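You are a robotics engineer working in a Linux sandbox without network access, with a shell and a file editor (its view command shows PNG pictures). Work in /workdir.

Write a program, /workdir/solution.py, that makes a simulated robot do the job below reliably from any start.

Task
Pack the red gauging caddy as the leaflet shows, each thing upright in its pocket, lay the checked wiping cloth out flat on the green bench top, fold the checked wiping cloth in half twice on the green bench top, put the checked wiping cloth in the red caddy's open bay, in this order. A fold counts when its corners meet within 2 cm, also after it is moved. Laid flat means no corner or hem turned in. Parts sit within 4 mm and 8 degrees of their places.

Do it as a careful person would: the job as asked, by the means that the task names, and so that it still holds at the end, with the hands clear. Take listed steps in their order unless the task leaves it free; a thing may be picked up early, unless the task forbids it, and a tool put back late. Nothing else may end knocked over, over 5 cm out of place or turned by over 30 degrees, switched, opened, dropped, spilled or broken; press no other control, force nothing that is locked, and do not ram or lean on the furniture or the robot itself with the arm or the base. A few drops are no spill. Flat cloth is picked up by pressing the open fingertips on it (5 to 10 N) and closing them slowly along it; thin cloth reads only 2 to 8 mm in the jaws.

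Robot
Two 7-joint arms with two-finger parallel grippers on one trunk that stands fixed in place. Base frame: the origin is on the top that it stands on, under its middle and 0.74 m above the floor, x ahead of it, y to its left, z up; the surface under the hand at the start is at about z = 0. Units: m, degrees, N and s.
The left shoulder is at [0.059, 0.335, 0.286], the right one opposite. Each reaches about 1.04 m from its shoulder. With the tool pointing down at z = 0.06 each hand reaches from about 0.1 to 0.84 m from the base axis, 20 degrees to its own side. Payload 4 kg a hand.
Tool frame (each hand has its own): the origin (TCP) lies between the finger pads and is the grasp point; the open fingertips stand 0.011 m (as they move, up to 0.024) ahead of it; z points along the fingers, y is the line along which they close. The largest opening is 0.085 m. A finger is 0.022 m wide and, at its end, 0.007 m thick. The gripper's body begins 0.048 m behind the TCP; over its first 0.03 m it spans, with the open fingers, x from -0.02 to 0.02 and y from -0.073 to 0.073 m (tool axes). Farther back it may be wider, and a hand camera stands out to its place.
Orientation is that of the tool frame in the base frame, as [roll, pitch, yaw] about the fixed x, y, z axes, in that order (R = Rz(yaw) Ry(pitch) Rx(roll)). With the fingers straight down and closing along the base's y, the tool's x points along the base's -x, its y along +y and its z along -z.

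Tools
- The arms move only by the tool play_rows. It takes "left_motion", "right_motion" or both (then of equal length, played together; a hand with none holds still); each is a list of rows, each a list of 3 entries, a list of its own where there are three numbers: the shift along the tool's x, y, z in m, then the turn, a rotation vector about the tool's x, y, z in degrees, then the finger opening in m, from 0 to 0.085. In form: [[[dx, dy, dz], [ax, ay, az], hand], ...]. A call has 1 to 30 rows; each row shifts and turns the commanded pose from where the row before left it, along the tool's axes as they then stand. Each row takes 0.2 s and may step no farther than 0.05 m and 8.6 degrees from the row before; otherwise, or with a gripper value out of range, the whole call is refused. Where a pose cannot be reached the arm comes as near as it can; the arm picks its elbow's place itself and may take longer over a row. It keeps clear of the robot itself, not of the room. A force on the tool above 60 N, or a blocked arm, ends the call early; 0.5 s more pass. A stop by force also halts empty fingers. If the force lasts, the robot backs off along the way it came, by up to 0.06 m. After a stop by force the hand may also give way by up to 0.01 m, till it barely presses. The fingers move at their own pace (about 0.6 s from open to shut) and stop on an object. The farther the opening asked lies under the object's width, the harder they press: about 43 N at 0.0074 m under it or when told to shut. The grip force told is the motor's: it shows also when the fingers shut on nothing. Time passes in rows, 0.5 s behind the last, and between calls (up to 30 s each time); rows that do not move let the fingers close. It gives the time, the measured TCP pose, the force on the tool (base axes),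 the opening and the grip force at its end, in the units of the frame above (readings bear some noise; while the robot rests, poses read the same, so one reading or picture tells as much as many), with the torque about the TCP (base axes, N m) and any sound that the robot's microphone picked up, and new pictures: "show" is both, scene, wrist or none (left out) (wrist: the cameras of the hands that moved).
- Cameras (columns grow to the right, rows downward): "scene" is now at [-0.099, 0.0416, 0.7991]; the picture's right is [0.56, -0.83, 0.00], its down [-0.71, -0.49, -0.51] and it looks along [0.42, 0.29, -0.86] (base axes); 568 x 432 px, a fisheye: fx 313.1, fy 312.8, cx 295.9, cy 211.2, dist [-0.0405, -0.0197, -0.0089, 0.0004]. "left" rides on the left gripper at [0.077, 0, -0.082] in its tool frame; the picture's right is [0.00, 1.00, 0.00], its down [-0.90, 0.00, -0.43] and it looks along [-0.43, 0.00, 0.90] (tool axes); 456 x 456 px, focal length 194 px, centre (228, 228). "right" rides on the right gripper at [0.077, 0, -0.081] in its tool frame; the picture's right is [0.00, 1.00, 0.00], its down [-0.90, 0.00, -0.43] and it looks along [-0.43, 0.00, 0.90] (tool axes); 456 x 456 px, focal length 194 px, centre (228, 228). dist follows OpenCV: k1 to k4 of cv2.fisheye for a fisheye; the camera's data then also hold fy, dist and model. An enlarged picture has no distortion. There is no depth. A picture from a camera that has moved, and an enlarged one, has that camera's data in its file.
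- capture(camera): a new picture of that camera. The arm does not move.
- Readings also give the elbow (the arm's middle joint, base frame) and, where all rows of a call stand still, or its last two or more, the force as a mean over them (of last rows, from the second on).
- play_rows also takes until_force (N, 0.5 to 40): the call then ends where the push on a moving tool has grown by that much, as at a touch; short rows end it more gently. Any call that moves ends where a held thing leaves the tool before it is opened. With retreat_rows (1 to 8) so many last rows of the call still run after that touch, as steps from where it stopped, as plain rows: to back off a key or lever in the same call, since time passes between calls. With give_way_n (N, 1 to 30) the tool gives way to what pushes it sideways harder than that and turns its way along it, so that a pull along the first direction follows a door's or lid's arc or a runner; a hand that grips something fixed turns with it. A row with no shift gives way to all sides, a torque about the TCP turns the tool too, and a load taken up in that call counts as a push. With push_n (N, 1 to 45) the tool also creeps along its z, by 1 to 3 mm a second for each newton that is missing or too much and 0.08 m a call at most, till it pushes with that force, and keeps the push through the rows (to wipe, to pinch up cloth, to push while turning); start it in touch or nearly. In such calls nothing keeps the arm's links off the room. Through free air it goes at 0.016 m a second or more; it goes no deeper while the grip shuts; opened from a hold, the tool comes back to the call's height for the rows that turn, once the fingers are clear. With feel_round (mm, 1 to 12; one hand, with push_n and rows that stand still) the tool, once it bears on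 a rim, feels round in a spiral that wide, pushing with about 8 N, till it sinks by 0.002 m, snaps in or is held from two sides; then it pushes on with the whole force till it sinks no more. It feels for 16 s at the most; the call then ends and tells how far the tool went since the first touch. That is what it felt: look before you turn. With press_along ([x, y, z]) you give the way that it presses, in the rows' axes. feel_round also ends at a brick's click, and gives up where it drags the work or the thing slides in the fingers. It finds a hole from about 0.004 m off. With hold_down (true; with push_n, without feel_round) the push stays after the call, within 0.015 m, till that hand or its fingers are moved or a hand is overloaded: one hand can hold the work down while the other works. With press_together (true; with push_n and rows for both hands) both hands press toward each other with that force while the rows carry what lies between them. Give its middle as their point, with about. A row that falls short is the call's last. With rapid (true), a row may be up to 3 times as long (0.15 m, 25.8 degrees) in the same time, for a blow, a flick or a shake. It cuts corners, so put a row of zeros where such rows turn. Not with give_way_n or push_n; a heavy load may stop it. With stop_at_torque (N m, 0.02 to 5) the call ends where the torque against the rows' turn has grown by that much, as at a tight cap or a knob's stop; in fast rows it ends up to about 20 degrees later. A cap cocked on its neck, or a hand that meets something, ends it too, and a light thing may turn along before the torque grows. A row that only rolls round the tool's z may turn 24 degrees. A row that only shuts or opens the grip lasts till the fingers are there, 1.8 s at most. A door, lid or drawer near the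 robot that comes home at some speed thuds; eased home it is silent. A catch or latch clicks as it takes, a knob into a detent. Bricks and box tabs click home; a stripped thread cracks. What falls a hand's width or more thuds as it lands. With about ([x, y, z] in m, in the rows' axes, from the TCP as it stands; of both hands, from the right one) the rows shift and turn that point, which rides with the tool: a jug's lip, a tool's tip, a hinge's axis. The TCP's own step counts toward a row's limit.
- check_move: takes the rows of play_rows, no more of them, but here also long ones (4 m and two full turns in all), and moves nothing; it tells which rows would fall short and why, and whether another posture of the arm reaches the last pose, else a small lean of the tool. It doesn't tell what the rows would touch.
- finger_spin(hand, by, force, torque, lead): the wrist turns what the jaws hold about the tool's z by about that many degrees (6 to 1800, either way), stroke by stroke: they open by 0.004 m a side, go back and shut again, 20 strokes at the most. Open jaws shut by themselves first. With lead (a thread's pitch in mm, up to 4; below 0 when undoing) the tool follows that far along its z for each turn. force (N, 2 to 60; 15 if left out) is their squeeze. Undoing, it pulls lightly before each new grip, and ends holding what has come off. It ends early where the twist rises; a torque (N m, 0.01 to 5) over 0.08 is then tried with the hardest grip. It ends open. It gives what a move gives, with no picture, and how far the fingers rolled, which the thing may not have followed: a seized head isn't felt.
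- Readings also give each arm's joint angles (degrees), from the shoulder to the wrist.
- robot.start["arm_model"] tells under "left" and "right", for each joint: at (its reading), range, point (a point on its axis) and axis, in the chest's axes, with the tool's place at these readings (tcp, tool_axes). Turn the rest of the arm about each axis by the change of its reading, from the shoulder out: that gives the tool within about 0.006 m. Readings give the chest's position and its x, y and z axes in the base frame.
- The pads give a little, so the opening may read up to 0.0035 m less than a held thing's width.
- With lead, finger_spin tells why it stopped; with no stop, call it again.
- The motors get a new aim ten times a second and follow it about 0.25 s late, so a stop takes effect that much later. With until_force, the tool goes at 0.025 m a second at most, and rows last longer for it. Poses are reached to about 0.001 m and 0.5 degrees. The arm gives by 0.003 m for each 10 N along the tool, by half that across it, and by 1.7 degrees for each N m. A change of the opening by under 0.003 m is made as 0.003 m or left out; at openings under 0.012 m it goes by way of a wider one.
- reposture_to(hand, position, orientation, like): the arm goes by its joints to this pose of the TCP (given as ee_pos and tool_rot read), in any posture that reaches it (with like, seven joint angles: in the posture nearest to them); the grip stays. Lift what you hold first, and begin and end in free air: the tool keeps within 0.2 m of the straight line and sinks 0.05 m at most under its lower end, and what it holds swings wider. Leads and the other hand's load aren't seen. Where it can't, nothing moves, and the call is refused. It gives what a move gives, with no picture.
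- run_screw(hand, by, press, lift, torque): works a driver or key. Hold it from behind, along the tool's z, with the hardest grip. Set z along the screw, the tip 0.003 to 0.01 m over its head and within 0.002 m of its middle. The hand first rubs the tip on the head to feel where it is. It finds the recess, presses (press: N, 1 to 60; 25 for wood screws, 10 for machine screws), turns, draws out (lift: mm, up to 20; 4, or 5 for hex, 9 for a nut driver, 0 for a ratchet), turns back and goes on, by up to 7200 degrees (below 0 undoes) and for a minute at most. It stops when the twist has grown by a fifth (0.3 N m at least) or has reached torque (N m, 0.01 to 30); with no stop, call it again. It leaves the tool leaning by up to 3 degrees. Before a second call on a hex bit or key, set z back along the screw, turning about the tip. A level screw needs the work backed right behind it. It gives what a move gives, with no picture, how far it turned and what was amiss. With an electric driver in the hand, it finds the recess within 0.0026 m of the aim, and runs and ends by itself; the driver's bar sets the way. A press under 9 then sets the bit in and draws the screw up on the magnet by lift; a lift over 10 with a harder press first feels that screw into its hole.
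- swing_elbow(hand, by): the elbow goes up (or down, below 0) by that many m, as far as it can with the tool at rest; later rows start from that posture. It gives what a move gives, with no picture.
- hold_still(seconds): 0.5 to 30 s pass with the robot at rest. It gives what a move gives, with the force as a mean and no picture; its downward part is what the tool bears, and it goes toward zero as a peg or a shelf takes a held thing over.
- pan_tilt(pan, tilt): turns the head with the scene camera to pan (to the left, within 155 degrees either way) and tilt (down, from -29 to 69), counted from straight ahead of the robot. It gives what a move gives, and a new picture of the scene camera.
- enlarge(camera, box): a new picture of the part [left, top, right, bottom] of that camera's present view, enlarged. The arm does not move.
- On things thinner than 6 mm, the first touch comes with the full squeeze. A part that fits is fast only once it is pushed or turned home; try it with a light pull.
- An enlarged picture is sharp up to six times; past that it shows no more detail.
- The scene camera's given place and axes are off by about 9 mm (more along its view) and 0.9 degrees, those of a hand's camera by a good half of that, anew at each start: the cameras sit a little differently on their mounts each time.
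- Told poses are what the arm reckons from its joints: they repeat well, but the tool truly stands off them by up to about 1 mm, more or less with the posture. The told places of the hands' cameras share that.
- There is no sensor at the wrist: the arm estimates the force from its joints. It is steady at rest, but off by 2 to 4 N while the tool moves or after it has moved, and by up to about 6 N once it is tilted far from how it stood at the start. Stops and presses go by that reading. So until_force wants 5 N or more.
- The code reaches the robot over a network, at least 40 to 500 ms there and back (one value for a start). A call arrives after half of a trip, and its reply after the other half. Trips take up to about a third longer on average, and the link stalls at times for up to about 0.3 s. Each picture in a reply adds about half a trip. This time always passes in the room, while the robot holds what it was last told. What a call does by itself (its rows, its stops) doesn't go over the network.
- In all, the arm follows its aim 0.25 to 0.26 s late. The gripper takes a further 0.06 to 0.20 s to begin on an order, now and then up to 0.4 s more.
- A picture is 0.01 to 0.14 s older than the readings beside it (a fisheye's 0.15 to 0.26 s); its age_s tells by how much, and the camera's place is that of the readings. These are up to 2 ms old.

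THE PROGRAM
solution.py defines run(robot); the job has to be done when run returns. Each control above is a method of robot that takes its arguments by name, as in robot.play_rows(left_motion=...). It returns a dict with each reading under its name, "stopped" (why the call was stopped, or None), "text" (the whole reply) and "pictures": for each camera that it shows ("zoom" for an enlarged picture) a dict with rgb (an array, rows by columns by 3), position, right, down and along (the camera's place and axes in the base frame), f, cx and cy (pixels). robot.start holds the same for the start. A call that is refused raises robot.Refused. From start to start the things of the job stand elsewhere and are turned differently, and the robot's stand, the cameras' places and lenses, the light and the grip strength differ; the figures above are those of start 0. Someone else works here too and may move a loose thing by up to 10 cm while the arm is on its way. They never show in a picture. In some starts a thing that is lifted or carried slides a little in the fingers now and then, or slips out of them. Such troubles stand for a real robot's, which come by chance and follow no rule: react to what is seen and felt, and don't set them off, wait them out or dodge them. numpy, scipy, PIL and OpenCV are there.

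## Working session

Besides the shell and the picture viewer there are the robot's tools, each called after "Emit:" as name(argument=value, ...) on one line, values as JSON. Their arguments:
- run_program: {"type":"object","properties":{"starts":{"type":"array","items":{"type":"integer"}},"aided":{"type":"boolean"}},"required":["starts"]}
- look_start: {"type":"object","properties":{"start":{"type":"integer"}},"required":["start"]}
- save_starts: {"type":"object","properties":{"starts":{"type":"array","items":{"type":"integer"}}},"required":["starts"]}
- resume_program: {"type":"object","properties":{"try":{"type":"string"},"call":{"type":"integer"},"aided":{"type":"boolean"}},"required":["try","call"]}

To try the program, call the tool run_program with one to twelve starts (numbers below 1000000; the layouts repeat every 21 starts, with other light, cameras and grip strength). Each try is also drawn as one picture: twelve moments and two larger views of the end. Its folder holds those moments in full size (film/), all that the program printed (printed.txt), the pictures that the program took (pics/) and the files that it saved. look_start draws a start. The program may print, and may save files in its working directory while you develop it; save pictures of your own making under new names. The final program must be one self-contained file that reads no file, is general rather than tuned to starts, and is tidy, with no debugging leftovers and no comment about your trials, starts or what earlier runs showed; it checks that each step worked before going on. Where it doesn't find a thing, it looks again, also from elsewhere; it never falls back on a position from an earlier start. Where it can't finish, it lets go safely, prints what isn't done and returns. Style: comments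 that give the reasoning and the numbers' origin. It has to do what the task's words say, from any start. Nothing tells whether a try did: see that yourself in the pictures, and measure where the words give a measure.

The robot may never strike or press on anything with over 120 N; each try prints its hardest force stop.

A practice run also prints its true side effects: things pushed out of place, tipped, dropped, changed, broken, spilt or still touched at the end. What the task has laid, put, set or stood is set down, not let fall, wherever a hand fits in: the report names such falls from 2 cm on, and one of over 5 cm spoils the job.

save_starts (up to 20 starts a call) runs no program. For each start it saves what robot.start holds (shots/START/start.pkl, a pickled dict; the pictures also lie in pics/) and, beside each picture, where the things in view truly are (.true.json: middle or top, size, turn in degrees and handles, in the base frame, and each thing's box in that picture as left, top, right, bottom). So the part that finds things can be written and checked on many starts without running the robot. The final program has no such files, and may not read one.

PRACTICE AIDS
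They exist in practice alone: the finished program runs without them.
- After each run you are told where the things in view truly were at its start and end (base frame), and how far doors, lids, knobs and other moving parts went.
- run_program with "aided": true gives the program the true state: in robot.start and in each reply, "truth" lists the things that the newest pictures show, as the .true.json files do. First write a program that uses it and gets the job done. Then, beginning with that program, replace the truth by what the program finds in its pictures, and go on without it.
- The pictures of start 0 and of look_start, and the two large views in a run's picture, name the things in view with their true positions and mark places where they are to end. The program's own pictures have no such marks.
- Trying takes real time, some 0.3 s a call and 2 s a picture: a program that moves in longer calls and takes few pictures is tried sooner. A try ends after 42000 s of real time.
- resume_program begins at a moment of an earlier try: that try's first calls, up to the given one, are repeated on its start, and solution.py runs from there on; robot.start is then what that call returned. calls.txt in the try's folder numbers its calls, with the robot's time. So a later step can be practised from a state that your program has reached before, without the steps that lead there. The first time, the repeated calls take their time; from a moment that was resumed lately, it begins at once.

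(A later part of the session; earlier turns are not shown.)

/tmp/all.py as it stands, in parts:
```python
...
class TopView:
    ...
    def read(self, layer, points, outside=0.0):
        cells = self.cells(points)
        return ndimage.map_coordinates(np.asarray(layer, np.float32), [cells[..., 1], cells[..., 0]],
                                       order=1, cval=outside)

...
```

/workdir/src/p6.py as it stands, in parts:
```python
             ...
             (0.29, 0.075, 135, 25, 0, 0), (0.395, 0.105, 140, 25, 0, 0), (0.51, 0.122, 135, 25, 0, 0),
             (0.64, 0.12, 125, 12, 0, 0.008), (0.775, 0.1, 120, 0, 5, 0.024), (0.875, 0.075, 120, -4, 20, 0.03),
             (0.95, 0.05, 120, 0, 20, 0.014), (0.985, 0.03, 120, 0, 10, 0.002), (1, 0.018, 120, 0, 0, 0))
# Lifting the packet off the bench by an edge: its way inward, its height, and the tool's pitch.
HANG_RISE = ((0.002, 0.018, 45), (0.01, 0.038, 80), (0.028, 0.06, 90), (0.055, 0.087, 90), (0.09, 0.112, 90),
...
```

```bash
cd /workdir; cat src/p1.py; cat dev.py devc.py x5.py x4.py mk2.py; cat e23.py e24.py ss.py
```

```text
# ---------------------------------------------------------------- moving and looking

# The robot stops with these words also when cloth that clung to an open finger drops off.
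LEFT_THE_TOOL = "left the tool"


def turning(begin, change, count):
    """The tool's rotation before each of `count` even steps of its heading and
    lean, and each step as a rotation vector in the tool's own axes."""
    rots = np.array([attitude(state[0], state[1:]) for state in np.linspace(begin, begin + change, count + 1)])
    return rots[:-1], Rotation.from_matrix(np.swapaxes(rots[:-1], 1, 2) @ rots[1:]).as_rotvec(degrees=True)


class Rig:
    """The robot, driven by poses in the base frame. A way is a list of stations:
    the TCP's place, the tool's rotation and the opening (None: as before)."""

    def __init__(self, robot):
        self.robot = robot
        self.last = robot.start
        self.asked = {hand: OPEN for hand in HANDS}
        self.mount = {camera: np.zeros(6) for camera in HANDS + ("scene",)}
        self.card = {camera: bench_tones(robot.start["pictures"][camera]["rgb"]) for camera in self.mount}
        self.metered = set()

    def pose(self, hand):
        rot = Rotation.from_euler("xyz", self.last[hand + "_tool_rot"], degrees=True)
        return np.array(self.last[hand + "_ee_pos"]), rot.as_matrix()

    def is_at(self, hand, point, within):
        return length(self.pose(hand)[0] - point) < within

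    def is_turned(self, hand, rot):
        return Rotation.from_matrix(self.pose(hand)[1].T @ rot).magnitude() < np.radians(4)

    def width(self, hand):
        return self.last[hand + "_grip_width"]

    def rows(self, ways, step, turn):
        """Rows for one or both hands along their ways, in step with each other.
        The tool turns the way round that keeps the last joint off its stop."""
        rows = {hand: [] for hand in ways}
        now = {hand: (*self.pose(hand), self.asked[hand]) for hand in ways}
        for stations in zip(*ways.values()):
            legs, count = {}, 1
            for hand, (goal, rot, opening) in zip(ways, stations):
                point, before, was = now[hand]
                now[hand] = (goal, before if rot is None else rot, was if opening is None else opening)
                (heading, lean), (new_heading, new_lean) = map(heading_and_lean, (before, now[hand][1]))
                swing = (wrist_turn(hand, goal, new_heading) - wrist_turn(hand, point, heading)
                         + wrap(bearing(goal - SHOULDER[hand]) - bearing(point - SHOULDER[hand])))
                legs[hand] = (goal - point, np.array([heading, *lean]), np.array([swing, *(new_lean - lean)]))
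                # Turning and leaning add up unevenly, so the fastest quarter counts.
                angle = 4.12 * np.linalg.norm(turning(*legs[hand][1:], 4)[1], axis=1).max()
                count = max(count, int(np.ceil(max(length(goal - point) / step, angle / turn))))
            for hand, (shift, begin, change) in legs.items():
                rows[hand] += [[(rot.T @ shift / count).tolist(), twist.tolist(), float(now[hand][2])]
                               for rot, twist in zip(*turning(begin, change, count))]
        return rows

    def play(self, rows, **options):
        """Play rows, 30 to a call. Gives the reason for an early stop, or None."""
        for first in range(0, len(next(iter(rows.values()))), 30):
            part = {hand + "_motion": rows[hand][first:first + 30] for hand in rows}
            self.last = self.robot.play_rows(**part, **options)
            for hand in rows:
                self.asked[hand] = part[hand + "_motion"][-1][2]
            if self.last["stopped"]:
                return self.last["stopped"]
        return None

    def move(self, hand, way, step=0.045, turn=8.3, **options):
        """A row may step 0.05 and turn 8.6 degrees; the defaults stay just under."""
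        return self.play(self.rows({hand: way}, step, turn), **options)

    def jaws(self, hand, openings, **options):
        """Stand still and go through these openings, one to a row."""
        return self.play({hand: [[[0, 0, 0], [0, 0, 0], float(w)] for w in openings]}, **options)

    def rise(self, hand, height, opening=None):
        """Go straight up to that height, unless the TCP is higher already."""
        point = self.pose(hand)[0]
        way = [(flat(point) + UP * max(height, point[2]), None, opening)]
        if LEFT_THE_TOOL in (self.move(hand, way) or ""):
            self.move(hand, way)

    def joints(self, hand):
        return np.array(self.last[hand + "_joint angles"])

    def is_twisted(self, hand):
        """Rows let the elbow drift to one side, until a joint meets its stop."""
        return abs(self.joints(hand)[2]) > 40

    def pose_at(self, hand, joints):
        """The tool's pose at these joint angles, by the arm's model."""
        model = self.robot.start["arm_model"][hand]
        point, rot = np.array(model["tcp"]), np.array(model["tool_axes"]).T
        for axis, on, at, angle in list(zip(model["axis"], model["point"], model["at"], joints))[::-1]:
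            turn = Rotation.from_rotvec(unit(axis) * (angle - at), degrees=True).as_matrix()
            point, rot = on + turn @ (point - on), turn @ rot
        return point + self.robot.start["chest position"], rot

    def untwist(self, hand, point, rot):
        """Go by the joints to a pose in free air, with the elbow straight over the
        line from shoulder to wrist. The two arms count their turns opposite ways.
        Where the robot refuses so wide a swing, it is made in parts."""
        sign = 1 if hand == "right" else -1
        swing = bearing(point - rot[:, 2] * WRIST_TO_TCP - SHOULDER[hand])
        roll = wrist_turn(hand, point, heading_and_lean(rot)[0]) - 180
        like = np.array([sign * swing, 20, 0, 70, 0, 90 - length(heading_and_lean(rot)[1]) * 0.7, sign * roll])
        for parts in (1, 3, 5):
            between = np.linspace(self.joints(hand), like, parts + 1)[1:]
            try:
                for joints, (at, turned) in zip(between, [self.pose_at(hand, q) for q in between[:-1]] + [(point, rot)]):
                    self.last = self.robot.reposture_to(
                        hand=hand, position=at.tolist(), like=joints.tolist(),
                        orientation=Rotation.from_matrix(turned).as_euler("xyz", degrees=True).tolist())
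                return
            except self.robot.Refused:
                continue

    def can_follow(self, hand, way):
        rows = self.rows({hand: way}, 1.0, 60)[hand]
        try:
            reply = self.robot.check_move(**{hand + "_motion": rows})
        except self.robot.Refused:
            return False
        return not reply.get(hand + " hand would fall short")

    def picture(self, camera, data):
        axes = np.array([data["right"], data["down"], data["along"]]).T
        carrier = axes if camera == "scene" else self.pose(camera)[1]
        return Picture(data, carrier, self.mount[camera], self.card[camera])

    def look(self, camera):
        return self.picture(camera, self.robot.capture(camera=camera)["pictures"][camera])

    def enlarge(self, camera, wide, middle, half):
        size = np.array(wide.rgb.shape[1::-1])
        half = int(np.clip(half, 40, size.min() // 2))
        x, y = np.clip(middle, half, size - half).astype(int).tolist()
        reply = self.robot.enlarge(camera=camera, box=[x - half, y - half, x + half, y + half])
        return self.picture(camera, reply["pictures"]["zoom"])

    def meter(self, camera, wide):
        """A camera's enlargements keep the exposure of their first three. In strong
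        light these show the brightest patch, or the bench would later clip to white."""
        self.metered.add(camera)
        brightness = cv2.blur(wide.rgb[..., 1], (81, 81))
        for _ in range(3 * (brightness.max() > 170)):
            self.enlarge(camera, wide, np.unravel_index(brightness.argmax(), brightness.shape)[::-1], 40)

    def look_closely(self, camera, wide, points):
        """An enlarged picture of the part of `wide` that shows these points. The
        exposure flickers by a tenth, so a much clipped one is taken again."""
        if camera not in self.metered:
            self.meter(camera, wide)
        pixels, pictures = wide.pixel(points), []
        while len(pictures) < 4 and all(picture.clipped > 0.15 for picture in pictures):
            pictures.append(self.enlarge(camera, wide, (pixels.min(0) + pixels.max(0)) / 2,
                                         np.ptp(pixels, axis=0).max() / 2 + 6))
        return min(pictures, key=lambda picture: picture.clipped)


# ======== development hooks (never in the final file)
import json, time, os, functools, traceback
np.set_printoptions(precision=1, suppress=True, linewidth=220)
LOG = open('log.txt', 'w'); DAT = open('data.jsonl', 'w'); T0 = time.time(); DEV = {'truth': {}, 'n': 0, 'depth': 0}
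BM = np.array([[1, 1, 0], [-1, 1, 0], [0, 0, 2 ** .5]]) / 2 ** .5
def log(*a): print('%5.1f' % DEV.get('t', 0), *a, file=LOG, flush=True)
def mm(x): return ','.join('%.1f' % (k * 1000) for k in x)
def show(x):
    if isinstance(x, Thing): return '<%s %s>' % (x.kind.name, mm(x.place.at))
    if isinstance(x, Kind): return x.name
    if isinstance(x, Place): return '(%s y%.1f)' % (mm(x.at), x.yaw)
    if isinstance(x, Grip): return 'G(%s tip%.0f sl%.0f tilt%d %d>%d m%.1f)' % (x.hand, x.tip * 1000, x.slack * 1000, x.tilt, x.taking, x.putting, x.merit * 1000)
    if isinstance(x, np.ndarray): return mm(x) if x.ndim == 1 and len(x) < 7 else '[..]'
    if isinstance(x, (tuple, list)): return '[' + ' '.join(show(k) for k in x[:6]) + ']'
    if isinstance(x, (float, np.floating)): return '%.4g' % x
    if isinstance(x, (bool, np.bool_, int, str, np.integer)) or x is None: return str(x)
    return '_'
def trace(owner, *names):
    for name in names:
        def wrapf(f, name=name):
            @functools.wraps(f)
            def g(*a, **k):
                before = ' '.join(s for s in map(show, a) if s != '_'); r = f(*a, **k); log(name, before, '->', show(r)); return r
            return g
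        if owner is None: globals()[name] = wrapf(globals()[name])
        else: setattr(owner, name, wrapf(getattr(owner, name)))
def ticket(n, tag):
    for i in range(100):
        try: os.mkdir('/tmp/ticket_%s_%d' % (tag, i)); return i % n
        except FileExistsError: pass
class Spy:
    def __init__(s, robot): s.r = robot; s.start = robot.start; s.Refused = robot.Refused; s.last = robot.start; s.seen(robot.start)
    def seen(s, r):
        used = set()
        for t in r.get('truth') or []:
            if 'centre' in t and 'cloth' not in t['name']:
                old = DEV['truth'].setdefault(t['name'], []); c = np.array(t['centre'])
                if len(old) < (2 if 'bottle' in t['name'] else 1) and all(length(o['centre'] - c) > .03 for o in old): old.append(t); continue
                if 'bottle' in t['name']:
                    allb = [x for x in r['truth'] if x['name'] == t['name']]
                    if len(allb) == 2: DEV['truth'][t['name']] = allb
                    if t['tilt'] > 5: log('   TRUE bottle tilt', t['tilt'], mm(c))
                    continue
                o = old[0]; d = length(o['centre'] - c)
                if d > .0025 or abs(o['tilt'] - t['tilt']) > 2:
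                    if t['foot_top_z'][0] < .004 or t['tilt'] > 3 or t['name'] in ('gauging caddy', 'leaflet'): log('   TRUE', t['name'], mm(o['centre']), '>', mm(c), 'tilt', t['tilt'], 'yaw', t['yaw'], 'foot', t['foot_top_z'][0])
                    old[0] = t
            elif 'cloth' in t['name']: DEV['cloth'] = t
    def __getattr__(s, name):
        def call(**k):
            r = getattr(s.r, name)(**k); DEV['n'] += 1
            if name == 'check_move':
                bad = [x for key, x in r.items() if 'short' in key]
                if bad: log('   check', str(bad)[:110])
                return r
            if 't' in r: DEV['t'] = r['t']
            if 'left_ee_pos' in r: s.last = r
            s.seen(r)
            if name == 'play_rows' and (r['stopped'] or 'feel_round' in k or 'until_force' in k and DEV.get('verbose')):
                h = 'left' if 'left_motion' in k else 'right'
                log('   #%d' % DEV['n'], h, 'feel' if 'feel_round' in k else '', mm(r[h + '_ee_pos']), 'w %.1f' % (r[h + '_grip_width'] * 1000), 'F', np.array(r[h + '_ft_force']), str(r['stopped'])[:70])
            for cam, p in (r.get('pictures') or {}).items():
                c = k.get('camera', cam); f = 'p%03d_%s%s.png' % (DEV['n'], c, 'Z' if cam == 'zoom' else '')
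                cv2.imwrite(f, p['rgb'][:, :, ::-1])
                print(json.dumps(dict(file=f, camera=c, t=DEV.get('t'), tag=DEV.get('tag'), mount=DEV['rig'].mount[c].tolist() if 'rig' in DEV else None, rot=s.last.get(c + '_tool_rot'), pos=s.last.get(c + '_ee_pos'), width=s.last.get(c + '_grip_width'), truth=r.get('truth'),
                                      cam={a: np.array(x).tolist() for a, x in p.items() if a != 'rgb'}), default=lambda x: np.array(x).tolist()), file=DAT, flush=True)
            return r
        return call
_move = Rig.move
def move(self, hand, way, *a, **k):
    r = _move(self, hand, way, *a, **k); e = self.pose(hand)[0] - way[-1][0]
    if not r and length(e) > .008 and 'push_n' not in k: log('   SHORT', hand, mm(e), self.last[hand + '_joint angles'])
    return r
Rig.move = move
def truth_err(thing):
    T = DEV['truth'].get(thing.kind.name, [])
    return min((flat(thing.place.at - t['centre']) for t in T), key=length)[:2] if T else []
# ---- cloth hooks
def C(): return np.array(DEV['cloth']['own_corners']) if 'cloth' in DEV else np.zeros((4, 3))
def uvz(p): return ','.join('%.0f' % (k * 1000) for k in np.asarray(p) @ BM.T)
def cl(tag):
    c = C(); t = DEV.get('cloth', {}); D = np.linalg.norm(c[:, None] - c[None], axis=2) * 1000
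    if D.max() < 90: s = 'SPREAD %.0f (01 %.0f 02 %.0f 03 %.0f 12 %.0f 13 %.0f 23 %.0f)' % (D.max(), D[0, 1], D[0, 2], D[0, 3], D[1, 2], D[1, 3], D[2, 3])
    elif max(D[0, 3], D[1, 2]) < 90:
        e = unit(flat(c[0] + c[3] - c[1] - c[2])); d = left_of(e); s = 'PAIRS 2-1 %.0f,%.0f 3-0 %.0f,%.0f len %.0f' % (*(np.array([e, d]) @ (c[2] - c[1]) * 1000), *(np.array([e, d]) @ (c[3] - c[0]) * 1000), length(c[0] + c[3] - c[1] - c[2]) * 500)
    else: s = ''
    log('  CL', tag, s, ' '.join(uvz(p) for p in c), 'open', t.get('lies_open'), 'top', t.get('top_z'))
def after(owner, name, post, pre=None):
    f = getattr(owner, name)
    @functools.wraps(f)
    def g(*a, **k):
        if pre: pre(*a, **k)
        r = f(*a, **k); post(r, *a, **k); return r
    setattr(owner, name, g)
def tagged(owner, *names):
    for name in names: after(owner, name, lambda *a, **k: None, lambda *a, name=name, **k: (DEV.__setitem__('tag', name), log('==', name)))
tagged(Spreader, 'spread'); tagged(Folder, 'fold_once', 'fold_again', 'stow')
after(Spreader, 'see_cloth', lambda v, s, c: (log('see #%d' % DEV['n'], 'area %.2f' % (v.area / SIDE ** 2), 'mid', uvz(v.middle), 'edge %.1f' % (s.room.bench.edge * 1000), 'byaw %.1f' % s.room.bench.yaw,
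      'edge err %.1f' % (((s.room.bench.at(v.middle @ s.room.bench.u, s.room.bench.edge) @ BM.T)[1] - .289) * 1000)), cl('seen')))
def rect_log(p, v, size, yaws):
    if size != SHEET: log('  rect', uvz(p.at), 'yaw %.1f' % (p.yaw - 45), 'true in rect', ' '.join('%.0f,%.0f' % tuple(q[:2] * 1000) for q in p.local(C())))
after(ClothView, 'rectangle', rect_log)
after(ClothView, 'sheet', lambda p, v: log('  sheet', uvz(p.at), 'yaw %.1f' % (p.yaw - 45), 'true in sheet', ' '.join('%.0f,%.0f' % tuple(q[:2] * 1000) for q in p.local(C()))))
after(ClothView, 'fills', lambda r, v, p, size: log('  fills', r, mm(v.shortfalls(p, size)), 'beyond %.1f' % (np.percentile(v.beyond(p, size), 98) * 1000)))
after(ClothView, 'flaps', lambda r, v, p: log('  flaps', ['reach %.0f err %s' % (f.reach * 1000, mm(min((flat(f.tip - c) for c in C()), key=length)[:2])) for f in r]))
after(Spreader, 'pinch', lambda r, s, h, p, rot, w: log('  pinch', h, uvz(p), 'w %.1f' % (r * 1000)))
after(Spreader, 'slide', lambda r, s, p, line, legs, *a: log('  slide', uvz(p), [(uvz(q), round(float(t))) for q, t in legs]))
after(Spreader, 'turn_back', lambda *a: cl('turned')); after(Spreader, 'brush_out', lambda *a: cl('brushed'))
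def hem_log(r, s, hand, sheet, sides, rot):
    if r is None: return log('  hem', hand, 'FAILED')
    r = [r]
    c = DEV['c0']; a, b = sorted(c, key=lambda q: q @ towards(sheet.yaw) * (1 if hand == 'left' else -1))[2:]
    log('  hem', hand, 'sides', sides, 'pinch - true middle', mm(((r[0] - (a + b) / 2) @ yawed(sheet.yaw))[:2]), 'hem len %.0f' % (length(a - b) * 1000), np.round(s.rig.last[hand + '_joint angles']))
after(Folder, 'pinch_hem', hem_log, lambda *a: DEV.__setitem__('c0', C()))
after(Folder, 'grip_overhang', lambda r, s, p, *a: (log('  overhang', uvz(p), 'w %.1f' % (s.rig.width('left') * 1000), r is not None, 'F', np.array(s.rig.last['left_ft_force']) @ BM.T, 'tip', uvz(s.rig.pose('left')[0] + s.rig.pose('left')[1][:, 2] * .024)), cl('gripped')))
after(Folder, 'is_stowed', lambda r, s: (log('stowed', r), cl('END')))
_play = Rig.play
def play(self, rows, **k):
    w = DEV.get('worker'); ends = {}
    if w and DEV.get('tag') in ('spread', 'fold_once', 'fold_again', 'stow'):
        for hand, rs in rows.items():
            p, R = self.pose(hand); worst = (1, None)
            for sh, tu, op in rs:
                p = p + R @ sh; R = R @ Rotation.from_rotvec(tu, degrees=True).as_matrix(); b = hand_balls(op); m = p + b[:, :3] @ R.T
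                room = w.room; gaps = {'leaflet': room.leaflet_gap(m)}
                if DEV['tag'] != 'stow': gaps['caddy'] = box_gap(m, room.caddy, CADDY_SIZE[0] / 2, CADDY_SIZE[1] / 2, CADDY_SIZE[2])
                for t in room.things: gaps[t.kind.name] = t.gap(m)
                for n, g in gaps.items():
                    if (g - b[:, 3]).min() < worst[0]: worst = ((g - b[:, 3]).min(), n)
            ends[hand] = p
            if worst[0] < .01: log('   NEAR', hand, worst[1], '%.0f' % (worst[0] * 1000))
    r = _play(self, rows, **k)
    if len(rows) == 2:
        cl('both')
        for hand in rows:
            e = self.pose(hand)[0] - ends[hand]
            if length(e) > .003: log('   SHORT2', hand, mm(e), np.round(self.last[hand + '_joint angles']), r)
    return r
Rig.play = play
def spy(points):
    rig = DEV['rig']
    if 'wide' not in DEV: DEV['wide'] = rig.look('scene')
    rig.look_closely('scene', DEV['wide'], points)
trace(None, 'calibrate', 'locate_caddy'); trace(Packer, 'plan', 'take', 'put_in', 'is_seated')
_c = Packer.confirm
def confirm(self, thing, grip):
    e = truth_err(thing); r = _c(self, thing, grip); log('confirm', r, 'err before', mm(e), 'after', mm(truth_err(thing))); return r
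Packer.confirm = confirm
_s = Worker.survey
def survey(self, **k):
    _s(self, **k); log('survey', [(t.kind.name[-6:], mm(truth_err(t))) for t in self.room.things if not t.packed], 'missing', [k.name for k in self.missing()], show(self.room.leaflet))
Worker.survey = survey
_p = Packer.put_in
def put_in(self, grip, step):
    log('  held w %.1f' % (self.rig.width(grip.hand) * 1000), 'aim', mm(grip.pose(self.seat(step), grip.putting)[0])); return _p(self, grip, step)
Packer.put_in = put_in
after(Rig, 'untwist', lambda r, s, h, p, rot: log('   untwist', h, DEV['q'], '>', np.round(s.last[h + '_joint angles']), s.is_at(h, p, .01)), lambda s, h, *a: DEV.__setitem__('q', np.round(s.last[h + '_joint angles'])))
# ---- recovery hooks
def true_of(thing):
    T = [t for t in DEV.get('now', []) if t['name'] == thing.kind.name]
    c = thing.place.world(thing.kind.laid(UP * thing.kind.upright.height / 2))
    if not T: return 'no truth'
    t = min(T, key=lambda t: length(c - t['centre'])); return 'err %s tilt %s yaw %s' % (mm(c - t['centre']), t['tilt'], t['yaw'])
def name_of(k): return k.name + ('/F%d' % FALLEN[k.upright].index(k) if k.fallen else '')
_seen = Spy.seen
def seen(s, r):
    if r.get('truth'): DEV['now'] = r['truth']
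    _seen(s, r)
Spy.seen = seen
def strays_log(r, s, view, kind):
    if view.cell < .0007: log('   strays #%d' % DEV['n'], ' | '.join('%s %.3f y%.0f' % (name_of(t.kind)[-6:], sh, wrap(t.place.yaw)) for sh, t in sorted(r, key=lambda x: -x[0])[:4]))
after(Worker, 'strays', strays_log)
after(Worker, 'examine', lambda r, s, kind, p: log('examine', kind.name, mm(p), r, *((name_of(s.room.things[-1].kind), show(s.room.things[-1].place), true_of(s.room.things[-1])) if r else ())))
after(Packer, 'set_down', lambda r, s, thing, grip, goal: log('set_down', mm(goal[0]), 'heading %.0f lean %.0f' % (heading_and_lean(goal[1])[0], length(heading_and_lean(goal[1])[1])), np.round(s.rig.last[grip.hand + '_joint angles'])))
trace(Packer, 'stand_up')
def pinch_pictures(r, s, hand, p, rot, w):
    if DEV.get('tag') == 'fold_once':
        s.rig.look_closely(hand, s.rig.look(hand), flat(p) + rings((0.11, 0))); cl('pinched %s #%d tip %s' % (hand, DEV['n'], uvz(s.rig.pose(hand)[0] + s.rig.pose(hand)[1][:, 2] * .024)))
after(Spreader, 'pinch', pinch_pictures)
def drops(todo, seed):
    rng = np.random.default_rng(seed); _take = Packer.take
    def take(self, thing, grip):
        r = _take(self, thing, grip); mode = todo.pop(thing.kind, None) if r else None
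        if mode is None: return r
        rig, hand = self.rig, grip.hand; point, rot = rig.pose(hand); balls = np.vstack([grip.loaded_balls(thing), hand_balls(OPEN)])
        for _ in range(300):
            way = rng.uniform(0, 360) if mode == 'any' else thing.place.yaw + 180 * rng.integers(2) + 90 * (mode == 'side')
            turned = tilted(towards(way) * (72 if mode == 'side' else 58)) @ rot; at = point + flat(rng.normal(0, .04, 3))
            low = at - UP * ((at + balls[:, :3] @ turned.T)[:, 2] - balls[:, 3]).min() + UP * .015
            W = [(at + UP * .04, rot, None), (at + UP * .04, turned, None), (low, turned, None)]
            if (self.room.clearance([w[0] for w in W], np.array([w[1] for w in W]), balls, but=thing).min() > .012 and 40 < wrist_turn(hand, at, heading_and_lean(turned)[0]) < 320
                    and length(heading_and_lean(turned)[1]) < 80 and all(in_reach(hand, w[0], w[1]) for w in W) and rig.can_follow(hand, W)):
                rig.move(hand, W); rig.jaws(hand, [OPEN] * 4); rig.move(hand, [(low + UP * .12, turned, None), (at + UP * .06, rot, 0.0)]); rig.jaws(hand, [0.0] * 2)
                log('DROPPED', thing.kind.name, mode, 'top toward %.0f' % wrap(way + 0), mm(low)); return True
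        log('NO DROP'); return r
    Packer.take = take
def run(robot):
    global PAGE_TURN
    v = ticket(12, 'x51'); r, k = ((1, 1), (1, 1.25), (1, 1.5))[v % 3]
    log('VAR', v, 'roll x', r, 'aside x', k)
    PAGE_TURN = tuple(s[:4] + (s[4] * r, s[5] * k) for s in PAGE_TURN)
    rig = DEV['rig'] = Rig(Spy(robot)); w = DEV['worker'] = Job(rig)
    for part in (w.do, w.finish):
        try: part()
        except GiveUp as e: log('GIVEUP', e)
        except Exception: log(traceback.format_exc())
    log('TODO', w.to_do, 'real', time.time() - T0)
def run(robot):
    global PAGE_TURN
    v = ticket(12, 'x44'); k = (.7, 1, 1.25)[v % 3]
    log('VAR', v, 'aside x', k)
    PAGE_TURN = tuple(s[:4] + (s[4] * k,) for s in PAGE_TURN)
    rig = DEV['rig'] = Rig(Spy(robot)); w = DEV['worker'] = Job(rig)
    w.pack = lambda: w.survey(first=True)
    for part in (w.do, w.finish):
        try: part()
        except GiveUp as e: log('GIVEUP', e)
        except Exception: log(traceback.format_exc())
    log('TODO', w.to_do, 'real', time.time() - T0)
# mk2.py [exp.py] -> solution.py = src/p*.py (+ dev.py + exp)
import sys,glob
s=''.join(open(f).read() for f in sorted(glob.glob('/workdir/src/p*.py')))
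if len(sys.argv)>1: s+=open('/workdir/dev.py').read()+''.join(open(f).read() for f in sys.argv[1:])
open('/workdir/solution.py','w').write(s); compile(s,'solution.py','exec')
def C(): return np.array(DEV['cloth']['own_corners']) @ BM.T * 1000
at = lambda u, v, z=0: np.array([u, v, z]) @ BM
def setup(robot):
    rig = DEV['rig'] = Rig(Spy(robot)); rig.metered = {'left', 'scene'}
    w = Folder.__new__(Folder); w.rig = rig
    class R: bench = Bench(45.1, 0, 0, 0, .2874)
    w.room = R
    def travel(hand, p, rot, op=None): rig.move(hand, [(flat(rig.pose(hand)[0]) + UP * max(.16, rig.pose(hand)[0][2]), None, op), (flat(p) + UP * max(.16, p[2]), rot, op), (p, rot, op)]); return True
    w.travel = travel; return rig, w
SH = []
def watch(rig):
    out = towards(45 + 28); rot = attitude(bearing(-out), -out * 85)
    rig.move('right', [(at(.42, -.1, .5), rot, OPEN)])
def shot(rig, tag):
    if 'wide' not in DEV: DEV['wide'] = rig.look('right'); rig.metered.add('right')
    p = rig.pose('left')[0]; c = np.array([*at(.72, .5 * (p @ BM.T)[1] + .04)[:2], .05])
    im = cv2.resize(rig.look_closely('right', DEV['wide'], c + rings((0.115, 0))).rgb, (300, 300))
    im = np.ascontiguousarray(im.astype(np.uint8)); cv2.putText(im, str(tag), (3, 14), 0, .5, (255, 255, 0), 1); SH.append(im)
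    q, R = rig.pose('left'); tip = (q + R[:, 2] * .024) @ BM.T * 1000; log(tag, 'tip', tip, 'c0', C()[0] - tip, 'c3', C()[3] - tip)
def finish(rig, w):
    c = at(.735, .07); w.travel('left', *w.viewpoint('left', c, .25, wrist_turn('left', c, 240)), OPEN)
    im = cv2.resize(rig.look_closely('left', rig.look('left'), c + rings((0.125, 0))).rgb, (300, 300)).astype(np.uint8); SH.append(im)
    while len(SH) % 5: SH.append(SH[0] * 0)
    cv2.imwrite('strip.png', np.vstack([np.hstack(SH[i:i + 5]) for i in range(0, len(SH), 5)])[:, :, ::-1])
    c = C(); d = c - c.mean(0); log('END a', -d[:, 1], 'b', d[:, 0], 'z', c[:, 2], 'max %.0f' % np.linalg.norm(c[:, None] - c[None], axis=2).max(), 'top', DEV['cloth']['top_z'])
def begin(robot, grip):
    rig, w = setup(robot); strip = Place(at(.736, .148), 89.9 + 45)
    inward, spine = -towards(strip.yaw), towards(strip.yaw + 90)
    lying = strip.world([0.005 - SIDE / 2, 0.004 - STRIP[1] / 2 + grip, 0]); start = w.on_edge(lying, inward)
    heading = w.grip_overhang(start + UP * 0.002, inward, 15, 0.06); log('grip', rig.width('left'), heading, rig.joints('left'))
    end = lying - spine * 0.003 - inward * (SIDE - length(start - lying) + 0.004)
    return rig, w, inward, spine, start, end, heading

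def page(robot, grip, stations, shots):
    """stations: (gone or short of the end if negative, height, pitch, aside, twist)"""
    rig, w, inward, spine, start, end, heading = begin(robot, grip)
    if shots: watch(rig)
    total = length(end - start); way = []
    for i, (gone, height, pitch, aside, twist, *roll) in enumerate(stations):
        gone = total + gone if gone <= 0 else gone
        rot = tilted(spine * sum(roll)) @ attitude(heading + twist, inward * (pitch - 90))
        way.append((fingers_at(start + unit(end - start) * gone + spine * aside + UP * height, rot), rot, None))
        if i in shots: rig.move('left', way, step=.015); way = []; shot(rig, '%d g%.0f h%.0f p%d a%.0f' % (i, gone * 1000, height * 1000, pitch, aside * 1000))
    if way: rig.move('left', way, step=.015)
    log('joints', rig.joints('left'))
    point, rot = rig.pose("left"); back = point - rot[:, 2] * 0.045
    rig.move("left", [(point, rot, 0.038)] * 3 + [(back, rot, None), (back + UP * 0.04, rot, None)], step=0.015)
    if shots: shot(rig, 'free')
    finish(rig, w)
def run(robot):
    v = ticket(100, 'e24b'); k = 1.25
    st = [(.005, .016, 45, 0, 2), (.02, .03, 85, 0, 15), (.045, .045, 115, 0, 25), (.08, .075, 135, 0, 25), (.108, .105, 140, 0, 25), (.14, .122, 135, 0, 25)]
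    st += [
        [(.175, .12, 125, .01, 12), (-.062, .1, 120, .03, 0), (-.034, .075, 120, .0375, -4), (-.010, .062, 120, .0175, 0), (-.001, .04, 120, .004, 0), (0, .018, 120, 0, 0)],
        [(.175, .12, 125, .01, 12), (-.062, .1, 120, .03, 0, 5), (-.034, .075, 120, .0375, -4, 20), (-.014, .05, 120, .0175, 0, 20), (-.004, .03, 120, .0025, 0, 10), (0, .018, 120, 0, 0)],
        [(.175, .12, 125, .005, 12, -15), (-.062, .1, 120, .014, 0, -25), (-.034, .075, 120, .018, -4, -25), (-.014, .05, 120, .008, 0, -12), (-.004, .03, 120, .001, 0, -3), (0, .018, 120, 0, 0)],
        [(.175, .12, 125, .008, 12), (-.062, .1, 120, .024, 0), (-.034, .075, 120, .03, -4), (-.014, .05, 120, .014, 0), (-.004, .03, 120, .002, 0), (0, .018, 120, 0, 0)],
    ][v]
    log('VAR', v); page(robot, .05, st, (8, 9, 11))
import sys,glob,cv2,numpy as np
ims=[]
for n in sys.argv[1:]:
    d=glob.glob('runs/%s_start*'%n)[0]; ims.append(cv2.imread(d+'/strip.png')); print(n, ''.join(l[:150] for l in open(d+'/log.txt') if 'joints' not in l and 'free' not in l and ' grip ' not in l))
cv2.imwrite('/tmp/a.png',cv2.resize(np.vstack(ims),None,fx=.85,fy=.85))
```

```bash
cd /workdir; python - <<'E'
s=open('src/p6.py').read()
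old=s[s.index("             (0.64, 0.12, 125, 12, 0, 0.008)"):s.index("# Lifting the packet")]
new="""             (0.64, 0.12, 125, 12, 0, 0.011), (0.775, 0.1, 120, 0, 5, 0.032), (0.875, 0.075, 120, -4, 20, 0.04),
             (0.95, 0.05, 120, 0, 20, 0.019), (0.985, 0.03, 120, 0, 10, 0.003), (1, 0.018, 120, 0, 0, 0))
"""
open('src/p6.py','w').write(s.replace(old,new))
E
cat off.py; grep -n "== fold_once" -A60 runs/051_start147/log.txt | cut -c1-210; ls runs/051_start147 | tail -40
```

```text
# offline access to whole-try pictures
from vt import *
globals().update(load('p0','p1','p2','p3','p4','p5')); np.set_printoptions(precision=1,suppress=True,linewidth=200)
BM = np.array([[1, 1, 0], [-1, 1, 0], [0, 0, 2 ** .5]]) / 2 ** .5
def recs(run): return [dict(json.loads(l),dir='runs/'+run) for l in open('runs/%s/data.jsonl'%run)]
def tint(rgb,gain): return np.clip(rgb*np.array(gain),0,255).astype(np.uint8)
def pic(d,gain=(1,1,1)):
    data=dict(d['cam']); data['rgb']=tint(cv2.imread(d['dir']+'/'+d['file'])[:,:,::-1],gain)
    car=np.array([data['right'],data['down'],data['along']]).T if d['camera']=='scene' else Rotation.from_euler('xyz',d['rot'],degrees=True).as_matrix()
    return Picture(data,car,np.array(d['mount']),bench_tones(tint(cv2.imread(d['dir']+'/pics/000_%s.png'%d['camera'])[:,:,::-1],gain)))
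def cloth(d): return next((t for t in d['truth'] or [] if 'cloth' in t['name']),None)
def room(D):
    lf=[t for d in D for t in d['truth'] or [] if t['name']=='leaflet'][0]
    return Room(Bench(45,-.24,1.24,-.42,.289),Place(np.array([.269,.375,0]),45),Place(flat(lf['centre']),lf['yaw']+180))
def draw(v,pts=(),col=(0,0,255),im=None):
    if im is None: im=np.ascontiguousarray(v.rgb[...,::-1]).astype(np.uint8)
    for p in getattr(v,'outline',[]): x,y=v.cells(p+UP*v.height).round().astype(int); im[y,x]=(0,255,255)
    for p in pts: cv2.circle(im,tuple(v.cells(np.array(p)).round().astype(int).tolist()),3,col,1)
    return im
def sheet(ims,cols,size,out='/tmp/a.png'):
    ims=[cv2.resize(i,(size,size),interpolation=cv2.INTER_AREA) for i in ims]
    while len(ims)%cols: ims.append(ims[0]*0)
    cv2.imwrite(out,np.vstack([np.hstack(ims[i:i+cols]) for i in range(0,len(ims),cols)]))
117:422.2 == fold_once
118-422.2   sheet 756,66,0 yaw 10.8 true in sheet 155,161 -158,160 -150,-158 163,-147
119-422.2   fills True 2.8,0.8,0.2,9.2 beyond 2.5
120-428.2    #269 left  479.9,651.3,12.4 w 85.2 F [0.9 0.4 0.5] stopped in row 1 (left hand): the force on the tool changed by as much
121-431.2   slide 800,121,0 [('829,158,0', 0)]
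122-433.7 see #274 area 0.98 mid 784,100,0 edge 293.5 byaw 44.6 edge err -0.6
123-433.7   CL seen  908,288,4 601,226,1 669,-82,13 973,-16,1 open 0.99 top 0.013
124-433.7   sheet 784,101,0 yaw 11.4 true in sheet 158,159 -155,159 -149,-157 162,-152
125-433.7   fills True 0.6,4.9,0.3,5.0 beyond 1.3
126-442.9    #280 left  558.6,743.8,25.1 w 38.4 F [ 1.2 -1.   1.2] stopped in row 1 (left hand): the force on the tool changed by as much
127-450.6   pinch left 927,133,0 w 2.4
128-450.6   CL pinched left #283 tip 930,132,5  928,272,3 617,231,1 692,-76,13 985,35,2 open 0.9 top 0.026
129-450.6   hem left sides [1 1] pinch - true middle -14.0,-1.2 hem len 311 [-32.  52.  10.  83.  -5.  27. -16.]
130-463.0    #289 right  404.1,508.9,25.5 w 38.1 F [-0.9 -0.7  0.4] stopped in row 1 (right hand): the force on the tool changed by as muc
131-470.4   pinch right 660,77,0 w 2.4
132-470.4   CL pinched right #292 tip 661,80,9  923,272,4 612,214,1 665,-52,9 977,18,1 open 0.86 top 0.027
133-470.4   hem right sides [1 1] pinch - true middle 4.8,-1.3 hem len 316 [ 76.  80.  23.  29. -14.  34. -14.]
134-475.0   CL both PAIRS 2-1 -2,-46 3-0 -17,-17 len 299 946,10,21 647,-56,6 657,-101,9 934,-11,29 open 0.13 top 0.175
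135-475.0    SHORT2 right 0.8,-2.0,-7.2 [ 65.  58.  14.  53. -14.  27.   2.] None
136-481.8   CL both PAIRS 2-1 -4,-6 3-0 -22,11 len 302 949,28,1 644,-35,1 641,-42,10 925,34,3 open 0.49 top 0.034
137-481.8    NEAR right caddy 9
138-483.4   CL both PAIRS 2-1 -4,-7 3-0 -21,11 len 303 949,28,1 644,-35,1 642,-42,10 926,34,3 open 0.51 top 0.029
139-488.7   CL both PAIRS 2-1 -4,-7 3-0 -21,11 len 303 949,28,1 644,-35,1 642,-42,10 926,34,3 open 0.51 top 0.029
140-493.0   CL both PAIRS 2-1 -4,-7 3-0 -21,1 len 303 949,28,1 644,-35,1 642,-42,10 928,25,4 open 0.51 top 0.03
141-502.9 see #301 area 0.51 mid 777,66,0 edge 293.5 byaw 44.6 edge err -0.6
142-502.9   CL seen PAIRS 2-1 -4,-7 3-0 -21,1 len 303 949,28,1 644,-35,1 642,-42,10 928,25,4 open 0.51 top 0.03
143-502.9 == fold_again
144-502.9   rect 779,65,0 yaw 10.8 true in rect 160,-68 -151,-73 -154,-80 140,-68
145-502.9   fills True 0.7,0.1,1.7,11.5 beyond 4.8
146-510.0    #304 left  504.3,597.1,12.9 w 85.2 F [1.9 0.8 0.7] stopped in row 1 (left hand): the force on the tool changed by as much
147-516.6   slide 779,65,0 [('762,99,0', 79), ('737,149,0', 79)]
148-519.0 see #309 area 0.48 mid 735,135,0 edge 293.5 byaw 44.6 edge err -0.3
149-519.0   CL seen PAIRS 2-1 -4,-6 3-0 -20,2 len 299 810,303,-2 810,-4,1 817,-8,10 809,283,4 open 0.51 top 0.03
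150-519.0   rect 736,146,0 yaw 89.6 true in rect 157,-74 -150,-76 -153,-82 137,-72
151-519.0   fills True 0.4,0.5,2.0,1.3 beyond 6.6
152-529.8   overhang 764,289,2 w 1.5 True F [ 4.1 -0.4 -1.8] tip 765,290,2
153-529.8   CL gripped PAIRS 2-1 -4,-6 3-0 -21,2 len 300 810,304,1 810,-4,1 817,-8,10 809,283,4 open 0.51 top 0.03
154-545.3 see #319 area 0.28 mid 733,72,0 edge 293.5 byaw 44.6 edge err -0.3
155-545.3   CL seen PAIRS 2-1 -4,-5 3-0 88,-8 len 62 804,9,6 810,-6,1 817,-8,11 782,95,3 open 0.27 top 0.047
156-545.3 == stow
157-545.3   rect 735,71,0 yaw 89.6 true in rect -62,-69 -76,-76 -79,-82 24,-47
158-545.3   fills False 0.3,1.4,0.4,4.7 beyond 13.6
159-545.3 GIVEUP the cloth's fold is not neat
160-552.8    untwist left [-28.  24.  52.  74. -18.  90.  17.] > [-60.  20.   0.  73.   0.  88.   0.] True
161-552.8 TODO ['put the cloth in the bay'] real 2326.169355392456
p201_leftZ.png
p204_left.png
p205_leftZ.png
p212_left.png
p213_leftZ.png
p218_left.png
p219_leftZ.png
p221_left.png
p222_leftZ.png
p224_left.png
p225_leftZ.png
p232_left.png
p233_leftZ.png
p248_left.png
p249_leftZ.png
p251_left.png
p252_leftZ.png
p257_left.png
p258_leftZ.png
p265_left.png
p266_leftZ.png
p273_left.png
p274_leftZ.png
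p276_left.png
p277_leftZ.png
p282_left.png
p283_leftZ.png
p285_right.png
p286_rightZ.png
p291_right.png
p292_rightZ.png
p300_left.png
p301_leftZ.png
p308_left.png
p309_leftZ.png
p318_left.png
p319_leftZ.png
pics
printed.txt
solution.py
```

```bash
cd /workdir; sed -n 1,336p src/p0.py
```

```text
"""Pack the gauging caddy, then spread, fold and stow the wiping cloth.

Lengths are in metres and angles in degrees, in the robot's base frame unless
said otherwise. Every place is found in the pictures; only the sizes of the
things and of the robot are built in.
"""
import itertools
from dataclasses import dataclass

import cv2
import numpy as np
from scipy import ndimage
from scipy.optimize import least_squares
from scipy.spatial.transform import Rotation


class GiveUp(Exception):
    """A step has failed and cannot be put right."""


# ---------------------------------------------------------------- geometry

UP = np.array([0.0, 0.0, 1.0])
NO_LEAN = np.zeros(3)
HANDS = ("left", "right")
OTHER = {"left": "right", "right": "left"}
SHOULDER = {"left": np.array([0.059, 0.335, 0.286]),
            "right": np.array([0.059, -0.335, 0.286])}
# From the arm model: the wrist lies 0.31 behind the TCP, and the elbow's range
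# keeps it 0.245 to 0.729 from the shoulder. Both ends are given a margin.
WRIST_TO_TCP = 0.31
WRIST_RANGE = (0.258, 0.703)
OPEN = 0.085


def length(v):
    return float(np.linalg.norm(v))


def unit(v):
    return np.asarray(v, float) / length(v)


def flat(v):
    """The point or vector, or several, with the height taken away."""
    return np.asarray(v, float)[..., :2] @ np.eye(2, 3)


def bearing(v):
    return float(np.degrees(np.arctan2(v[1], v[0])))


def towards(angle):
    """The level unit vector with that bearing."""
    return np.array([np.cos(np.radians(angle)), np.sin(np.radians(angle)), 0.0 * angle])


def wrap(angle):
    return (angle + 180) % 360 - 180


def left_of(v):
    return np.array([-v[1], v[0], 0.0])


def yawed(angle):
    """The rotation matrix about the upright axis."""
    return np.array([towards(angle), towards(angle + 90), UP]).T


def tilted(lean):
    """The rotation that tips the upright axis along `lean`, by its length."""
    return Rotation.from_rotvec(left_of(lean), degrees=True).as_matrix()


def attitude(heading, lean=NO_LEAN):
    """The tool's rotation: fingers down, its camera on the side away from
    `heading`, and then its body tipped along the level vector `lean`."""
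    return tilted(lean) @ yawed(heading) @ np.diag([-1.0, 1.0, -1.0])


def heading_and_lean(rot):
    """The inverse of attitude()."""
    body = -rot[:, 2]
    spread = length(body[:2])
    lean = flat(body) / max(spread, 1e-9) * np.degrees(np.arctan2(spread, body[2]))
    return bearing(-(tilted(-lean) @ rot)[:, 0]), lean


def wrist_turn(hand, point, heading):
    """How far the last joint stands from its stop, 0 to 360. It cannot pass
    the heading that points straight away from the arm's own base."""
    return (heading - bearing(point - SHOULDER[hand])) % 360


def wrist_distance(hand, point, rot):
    return length(point - rot[:, 2] * WRIST_TO_TCP - SHOULDER[hand])


def in_reach(hand, point, rot):
    return WRIST_RANGE[0] <= wrist_distance(hand, point, rot) <= WRIST_RANGE[1]


def lean_to_reach(hand, point):
    """The least lean, to or from the arm's base, that brings a TCP in reach."""
    outward = unit(flat(point - SHOULDER[hand]))
    for angle in sorted(range(-60, 45), key=abs):
        rot = attitude(0, outward * angle)
        if in_reach(hand, point, rot):
            return outward * angle
    return NO_LEAN


def fingertip(opening):
    """How far the fingertips stand ahead of the TCP. They swing on links of
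    0.057, from 0.011 when open to 0.024 when shut."""
    return 0.024 - 0.057 * (0.995 - np.sqrt(1 - (opening / 0.114 - 0.1) ** 2))


@dataclass
class Place:
    """Where something stands: its foot's middle and its turn."""
    at: np.ndarray
    yaw: float = 0.0

    def world(self, points):
        return np.asarray(points) @ yawed(self.yaw).T + self.at

    def local(self, points):
        return (np.asarray(points) - self.at) @ yawed(self.yaw)

    def moved(self, change):
        """This place shifted by change[:2] and turned by change[2], if given."""
        return Place(self.at + flat(change), self.yaw + sum(change[2:]))


# ---------------------------------------------------------------- pictures

class Picture:
    """A picture with its camera's place, corrected by the mount's error: a
    shift and a rotation vector (radians) in the axes of `carrier`. `card` holds
    the bench top's tones as this camera shows them."""

    def __init__(self, data, carrier, error, card):
        self.data, self.card = data, card
        self.rgb = data["rgb"].astype(np.float32)
        self.clipped = (self.rgb.min(-1) > 249).mean()
        self.carrier = carrier
        self.correct(error)

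    def correct(self, error):
        data = self.data
        twist = Rotation.from_rotvec(self.carrier @ error[3:]).as_matrix()
        self.eye = np.array(data["position"]) + self.carrier @ error[:3]
        self.axes = np.array([data["right"], data["down"], data["along"]]) @ twist.T

    def pixel(self, points):
        """Column and row of points; whole numbers are the pixels' middles."""
        data = self.data
        seen = (points - self.eye) @ self.axes.T
        if data.get("model") == "fisheye":
            radius = np.maximum(np.hypot(seen[..., 0], seen[..., 1]), 1e-9)
            angle = np.arctan2(radius, seen[..., 2])
            bend = 1 + sum(k * angle ** (2 * i + 2) for i, k in enumerate(data["dist"]))
            # Beyond 1.1 rad the lens formula folds back into the picture.
            scale = np.where(angle < 1.1, angle * bend / radius, 1e6)
        else:
            scale = 1 / np.maximum(seen[..., 2], 1e-6)
        focal = [data["f"], data.get("fy", data["f"])]
        return seen[..., :2] * scale[..., None] * focal + [data["cx"] - 0.5, data["cy"] - 0.5]

    def on_level(self, pixels, height):
        """Where the rays of pixels meet a level (for pictures without distortion)."""
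        data = self.data
        slope = (pixels + 0.5 - [data["cx"], data["cy"]]) / data["f"]
        rays = slope @ self.axes[:2] + self.axes[2]
        return self.eye + rays * ((height - self.eye[2]) / rays[..., 2])[..., None]


def tones(rgb):
    """Lightness, warmth and greenness, as logarithms: exposure and colour cast
    then only add a constant to each."""
    red, green, blue = np.moveaxis(np.log(rgb), -1, 0)
    return np.stack([green, (red - blue) / 2, green - (red + blue) / 2], -1)


BENCH_WARM, BENCH_GREEN = -0.03, 0.14  # the bench top's tones next to white paper


def bench_tones(rgb, about=None):
    """The bench top serves as the grey card for exposure and colour cast. Without a hint
    it is taken to be the greenest tenth of the picture, less its small vivid things."""
    sample = tones(cv2.blur(np.float32(rgb), (5, 5))[::4, ::4] + 4).reshape(-1, 3)
    sample = sample[sample[:, 0] > 4.0]
    if about is None:
        about = np.median(sample[np.argsort(-sample[:, 2])[len(sample) // 50:len(sample) // 10]], 0) - [0, 0, 0.015]
    bench = (abs(sample[:, 1] - about[1]) < 0.14) & (abs(sample[:, 2] - about[2] - 0.03) < 0.08)
    return np.median(sample[bench], 0) if bench.sum() > 50 else about


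class TopView:
    """A picture redrawn on a level plane, as a map with square cells. Taller
    things appear as the shadows that a lamp at the camera would cast."""

    def __init__(self, picture, centre, half, cell, height=0.0):
        self.eye, self.cell, self.height = picture.eye, cell, height
        self.origin = flat(centre) - [half, half, -height]
        size = int(2 * half / cell) + 1
        self.grid = self.points(np.dstack(np.meshgrid(np.arange(size), np.arange(size))))
        source = picture.pixel(self.grid).astype(np.float32)
        limit = np.array(picture.rgb.shape[1::-1]) - 1
        self.seen = ((source >= 0) & (source <= limit)).all(-1)
        self.rgb = cv2.remap(picture.rgb, np.clip(source, -9, 9999), None, cv2.INTER_LINEAR)
        light, warm, green = bench_tones(picture.rgb, picture.card) - [0, BENCH_WARM, BENCH_GREEN]
        smooth = cv2.GaussianBlur(self.rgb, (0, 0), 0.8)
        balanced = (smooth + 4) / np.exp([light + warm - green, light, light - warm - green], dtype=np.float32)
        # A clipped colour is at least as strong as the other two, so white stays white under a cast.
        balanced = np.where(smooth > 249, balanced.max(-1, keepdims=True), balanced)
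        self.light, self.warm, self.green = np.moveaxis(tones(balanced), -1, 0)

    def points(self, cells):
        cells = np.asarray(cells, float)
        return self.origin + self.cell * np.concatenate([cells, cells[..., :1] * 0], -1)

    def cells(self, points):
        """The cells that hide, or are hidden by, points at any height."""
        rays = points - self.eye
        stretch = (self.height - self.eye[2]) / np.minimum(rays[..., 2:], -1e-3)
        return (self.eye + rays * stretch - self.origin)[..., :2] / self.cell

    def read(self, layer, points, outside=0.0):
        cells = self.cells(points)
        return ndimage.map_coordinates(np.asarray(layer, np.float32), [cells[..., 1], cells[..., 0]],
                                       order=1, cval=outside)

    def coloured(self, hue, span, strength):
        """Cells whose hue (0 orange, 90 green, 180 blue) is that, and strong enough."""
        off = wrap(np.degrees(np.arctan2(self.green, self.warm)) - hue)
        return self.seen & (abs(off) < span) & (np.hypot(self.green, self.warm) > strength)

    def bench(self):
        return (self.seen & (abs(self.green - BENCH_GREEN) < 0.075) & (abs(self.warm - BENCH_WARM) < 0.1)
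                & (self.light > -0.9))

    def disc(self, diameter):
        size = 2 * max(1, round(diameter / self.cell / 2)) + 1
        return cv2.getStructuringElement(cv2.MORPH_ELLIPSE, (size, size))

    def opened(self, mask, diameter):
        """The mask without its parts narrower than that."""
        return cv2.morphologyEx(mask.astype(np.uint8), cv2.MORPH_OPEN, self.disc(diameter)) > 0

    def closed(self, mask, diameter):
        """The mask with its gaps narrower than that filled."""
        return cv2.morphologyEx(mask.astype(np.uint8), cv2.MORPH_CLOSE, self.disc(diameter)) > 0

    def grown(self, mask, diameter):
        return cv2.dilate(mask.astype(np.uint8), self.disc(diameter)) > 0

    def silhouette(self, points):
        """The mask of the cells that a convex body covers."""
        mask = np.zeros(self.seen.shape, np.uint8)
        corners = np.clip(hull(self.cells(points)), -30000, 30000)
        return cv2.fillConvexPoly(mask, np.round(corners).astype(np.int32), 1) > 0

    def blobs(self, mask, least_area):
        """The outlines of a mask's connected parts, as cells, largest first."""
        found, _ = cv2.findContours(mask.astype(np.uint8), cv2.RETR_EXTERNAL, cv2.CHAIN_APPROX_SIMPLE)
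        found = [c[:, 0].astype(np.float32) for c in found
                 if cv2.contourArea(c) * self.cell ** 2 > least_area]
        return sorted(found, key=cv2.contourArea, reverse=True)


def hull(cells):
    return cv2.convexHull(np.asarray(cells, np.float32))[:, 0]


def overlap(one, other):
    """The shared area of two convex outlines over the area that either covers."""
    shared, _ = cv2.intersectConvexConvex(one, other)
    return shared / max(cv2.contourArea(one) + cv2.contourArea(other) - shared, 1e-9)


COMPASS = np.array([towards(a)[:2] for a in range(0, 360, 10)]).T


def fit_outline(view, blob, points, start, turns, tolerance):
    """Shift (and turn) a convex body until its silhouette reaches as far as the
    blob in every direction. Directions that are off by more than the tolerance
    count little, so a part may be hidden. Gives the place and the overlap."""
    reach = (blob @ COMPASS).max(0) + 0.5

    def outline(change):
        return view.cells(start.moved(change).world(points))

    def misfit(change):
        return ((outline(change) @ COMPASS).max(0) - reach) * view.cell

    steps = np.array([0.0002, 0.0002, 0.2][:2 + turns])
    change = np.zeros(len(steps))
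    for softness in (8, 4, 2, 1, 1, 1):
        error = misfit(change)
        slopes = np.array([misfit(change + step) - error for step in np.diag(steps)]).T
        weight = 1 / np.hypot(1, error / (tolerance * softness))
        change = change - steps * np.linalg.lstsq(slopes * weight[:, None], error * weight, rcond=1e-3)[0]
    return start.moved(change), overlap(hull(outline(change)), hull(blob))


def climb(score, place, step, least):
    """The nearest best place, by steps that halve whenever none of them helps."""
    best = score(place)
    while step >= least:
        tries = [place.moved(np.multiply(way, [step, step, step * 400]))
                 for way in itertools.product((-1, 0, 1), repeat=3) if any(way)]
        scores = [score(other) for other in tries]
        if max(scores) > best:
            best, place = max(scores), tries[int(np.argmax(scores))]
        else:
            step /= 2
    return place, best


def fit_marks(view, marks, starts):
    """The place where a thing's marks (pairs of a mask and of points that should
    lie in it) fit best, and the share that do. Blurred masks draw it near first."""
    fits = [(place, 0.0) for place in starts]
    for blur, keep in ((0.015, 6), (0.007, 3), (0.003, 1)):
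        layers = [(cv2.GaussianBlur(mask.astype(np.float32), (0, 0), blur / view.cell), points)
                  for mask, points in marks]

        def score(place):
            return np.mean([view.read(layer, place.world(points)).mean() for layer, points in layers])

        places = sorted((place for place, _ in fits), key=score, reverse=True)[:keep]
        fits = [climb(score, place, blur, blur / 4) for place in places]
    return fits[0] if fits else (None, 0.0)
```

```bash
cd /workdir; python - <<'E'
import cv2,numpy as np
d='runs/051_start147/'
ims=[cv2.resize(cv2.imread(d+f),(480,480)) for f in ('p274_leftZ.png','p283_leftZ.png','p301_leftZ.png','p309_leftZ.png')]
cv2.imwrite('/tmp/a.png',np.vstack([np.hstack(ims[:2]),np.hstack(ims[2:])]))
E
sed -n 292,312p runs/051_start147/calls.txt | cut -c1-160
```

```text
292 471.1 s enlarge
293 475.0 s play_rows
294 481.8 s play_rows
295 483.4 s play_rows
296 488.7 s play_rows
297 493.0 s play_rows
298 499.8 s play_rows
299 502.9 s play_rows
300 503.2 s capture
301 503.7 s enlarge
302 507.5 s play_rows
303 508.5 s play_rows
304 510.0 s play_rows
305 515.4 s play_rows
306 516.6 s play_rows
307 519.0 s play_rows
308 519.3 s capture
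309 519.7 s enlarge
310 524.4 s play_rows
311 526.3 s play_rows
312 527.5 s play_rows
```

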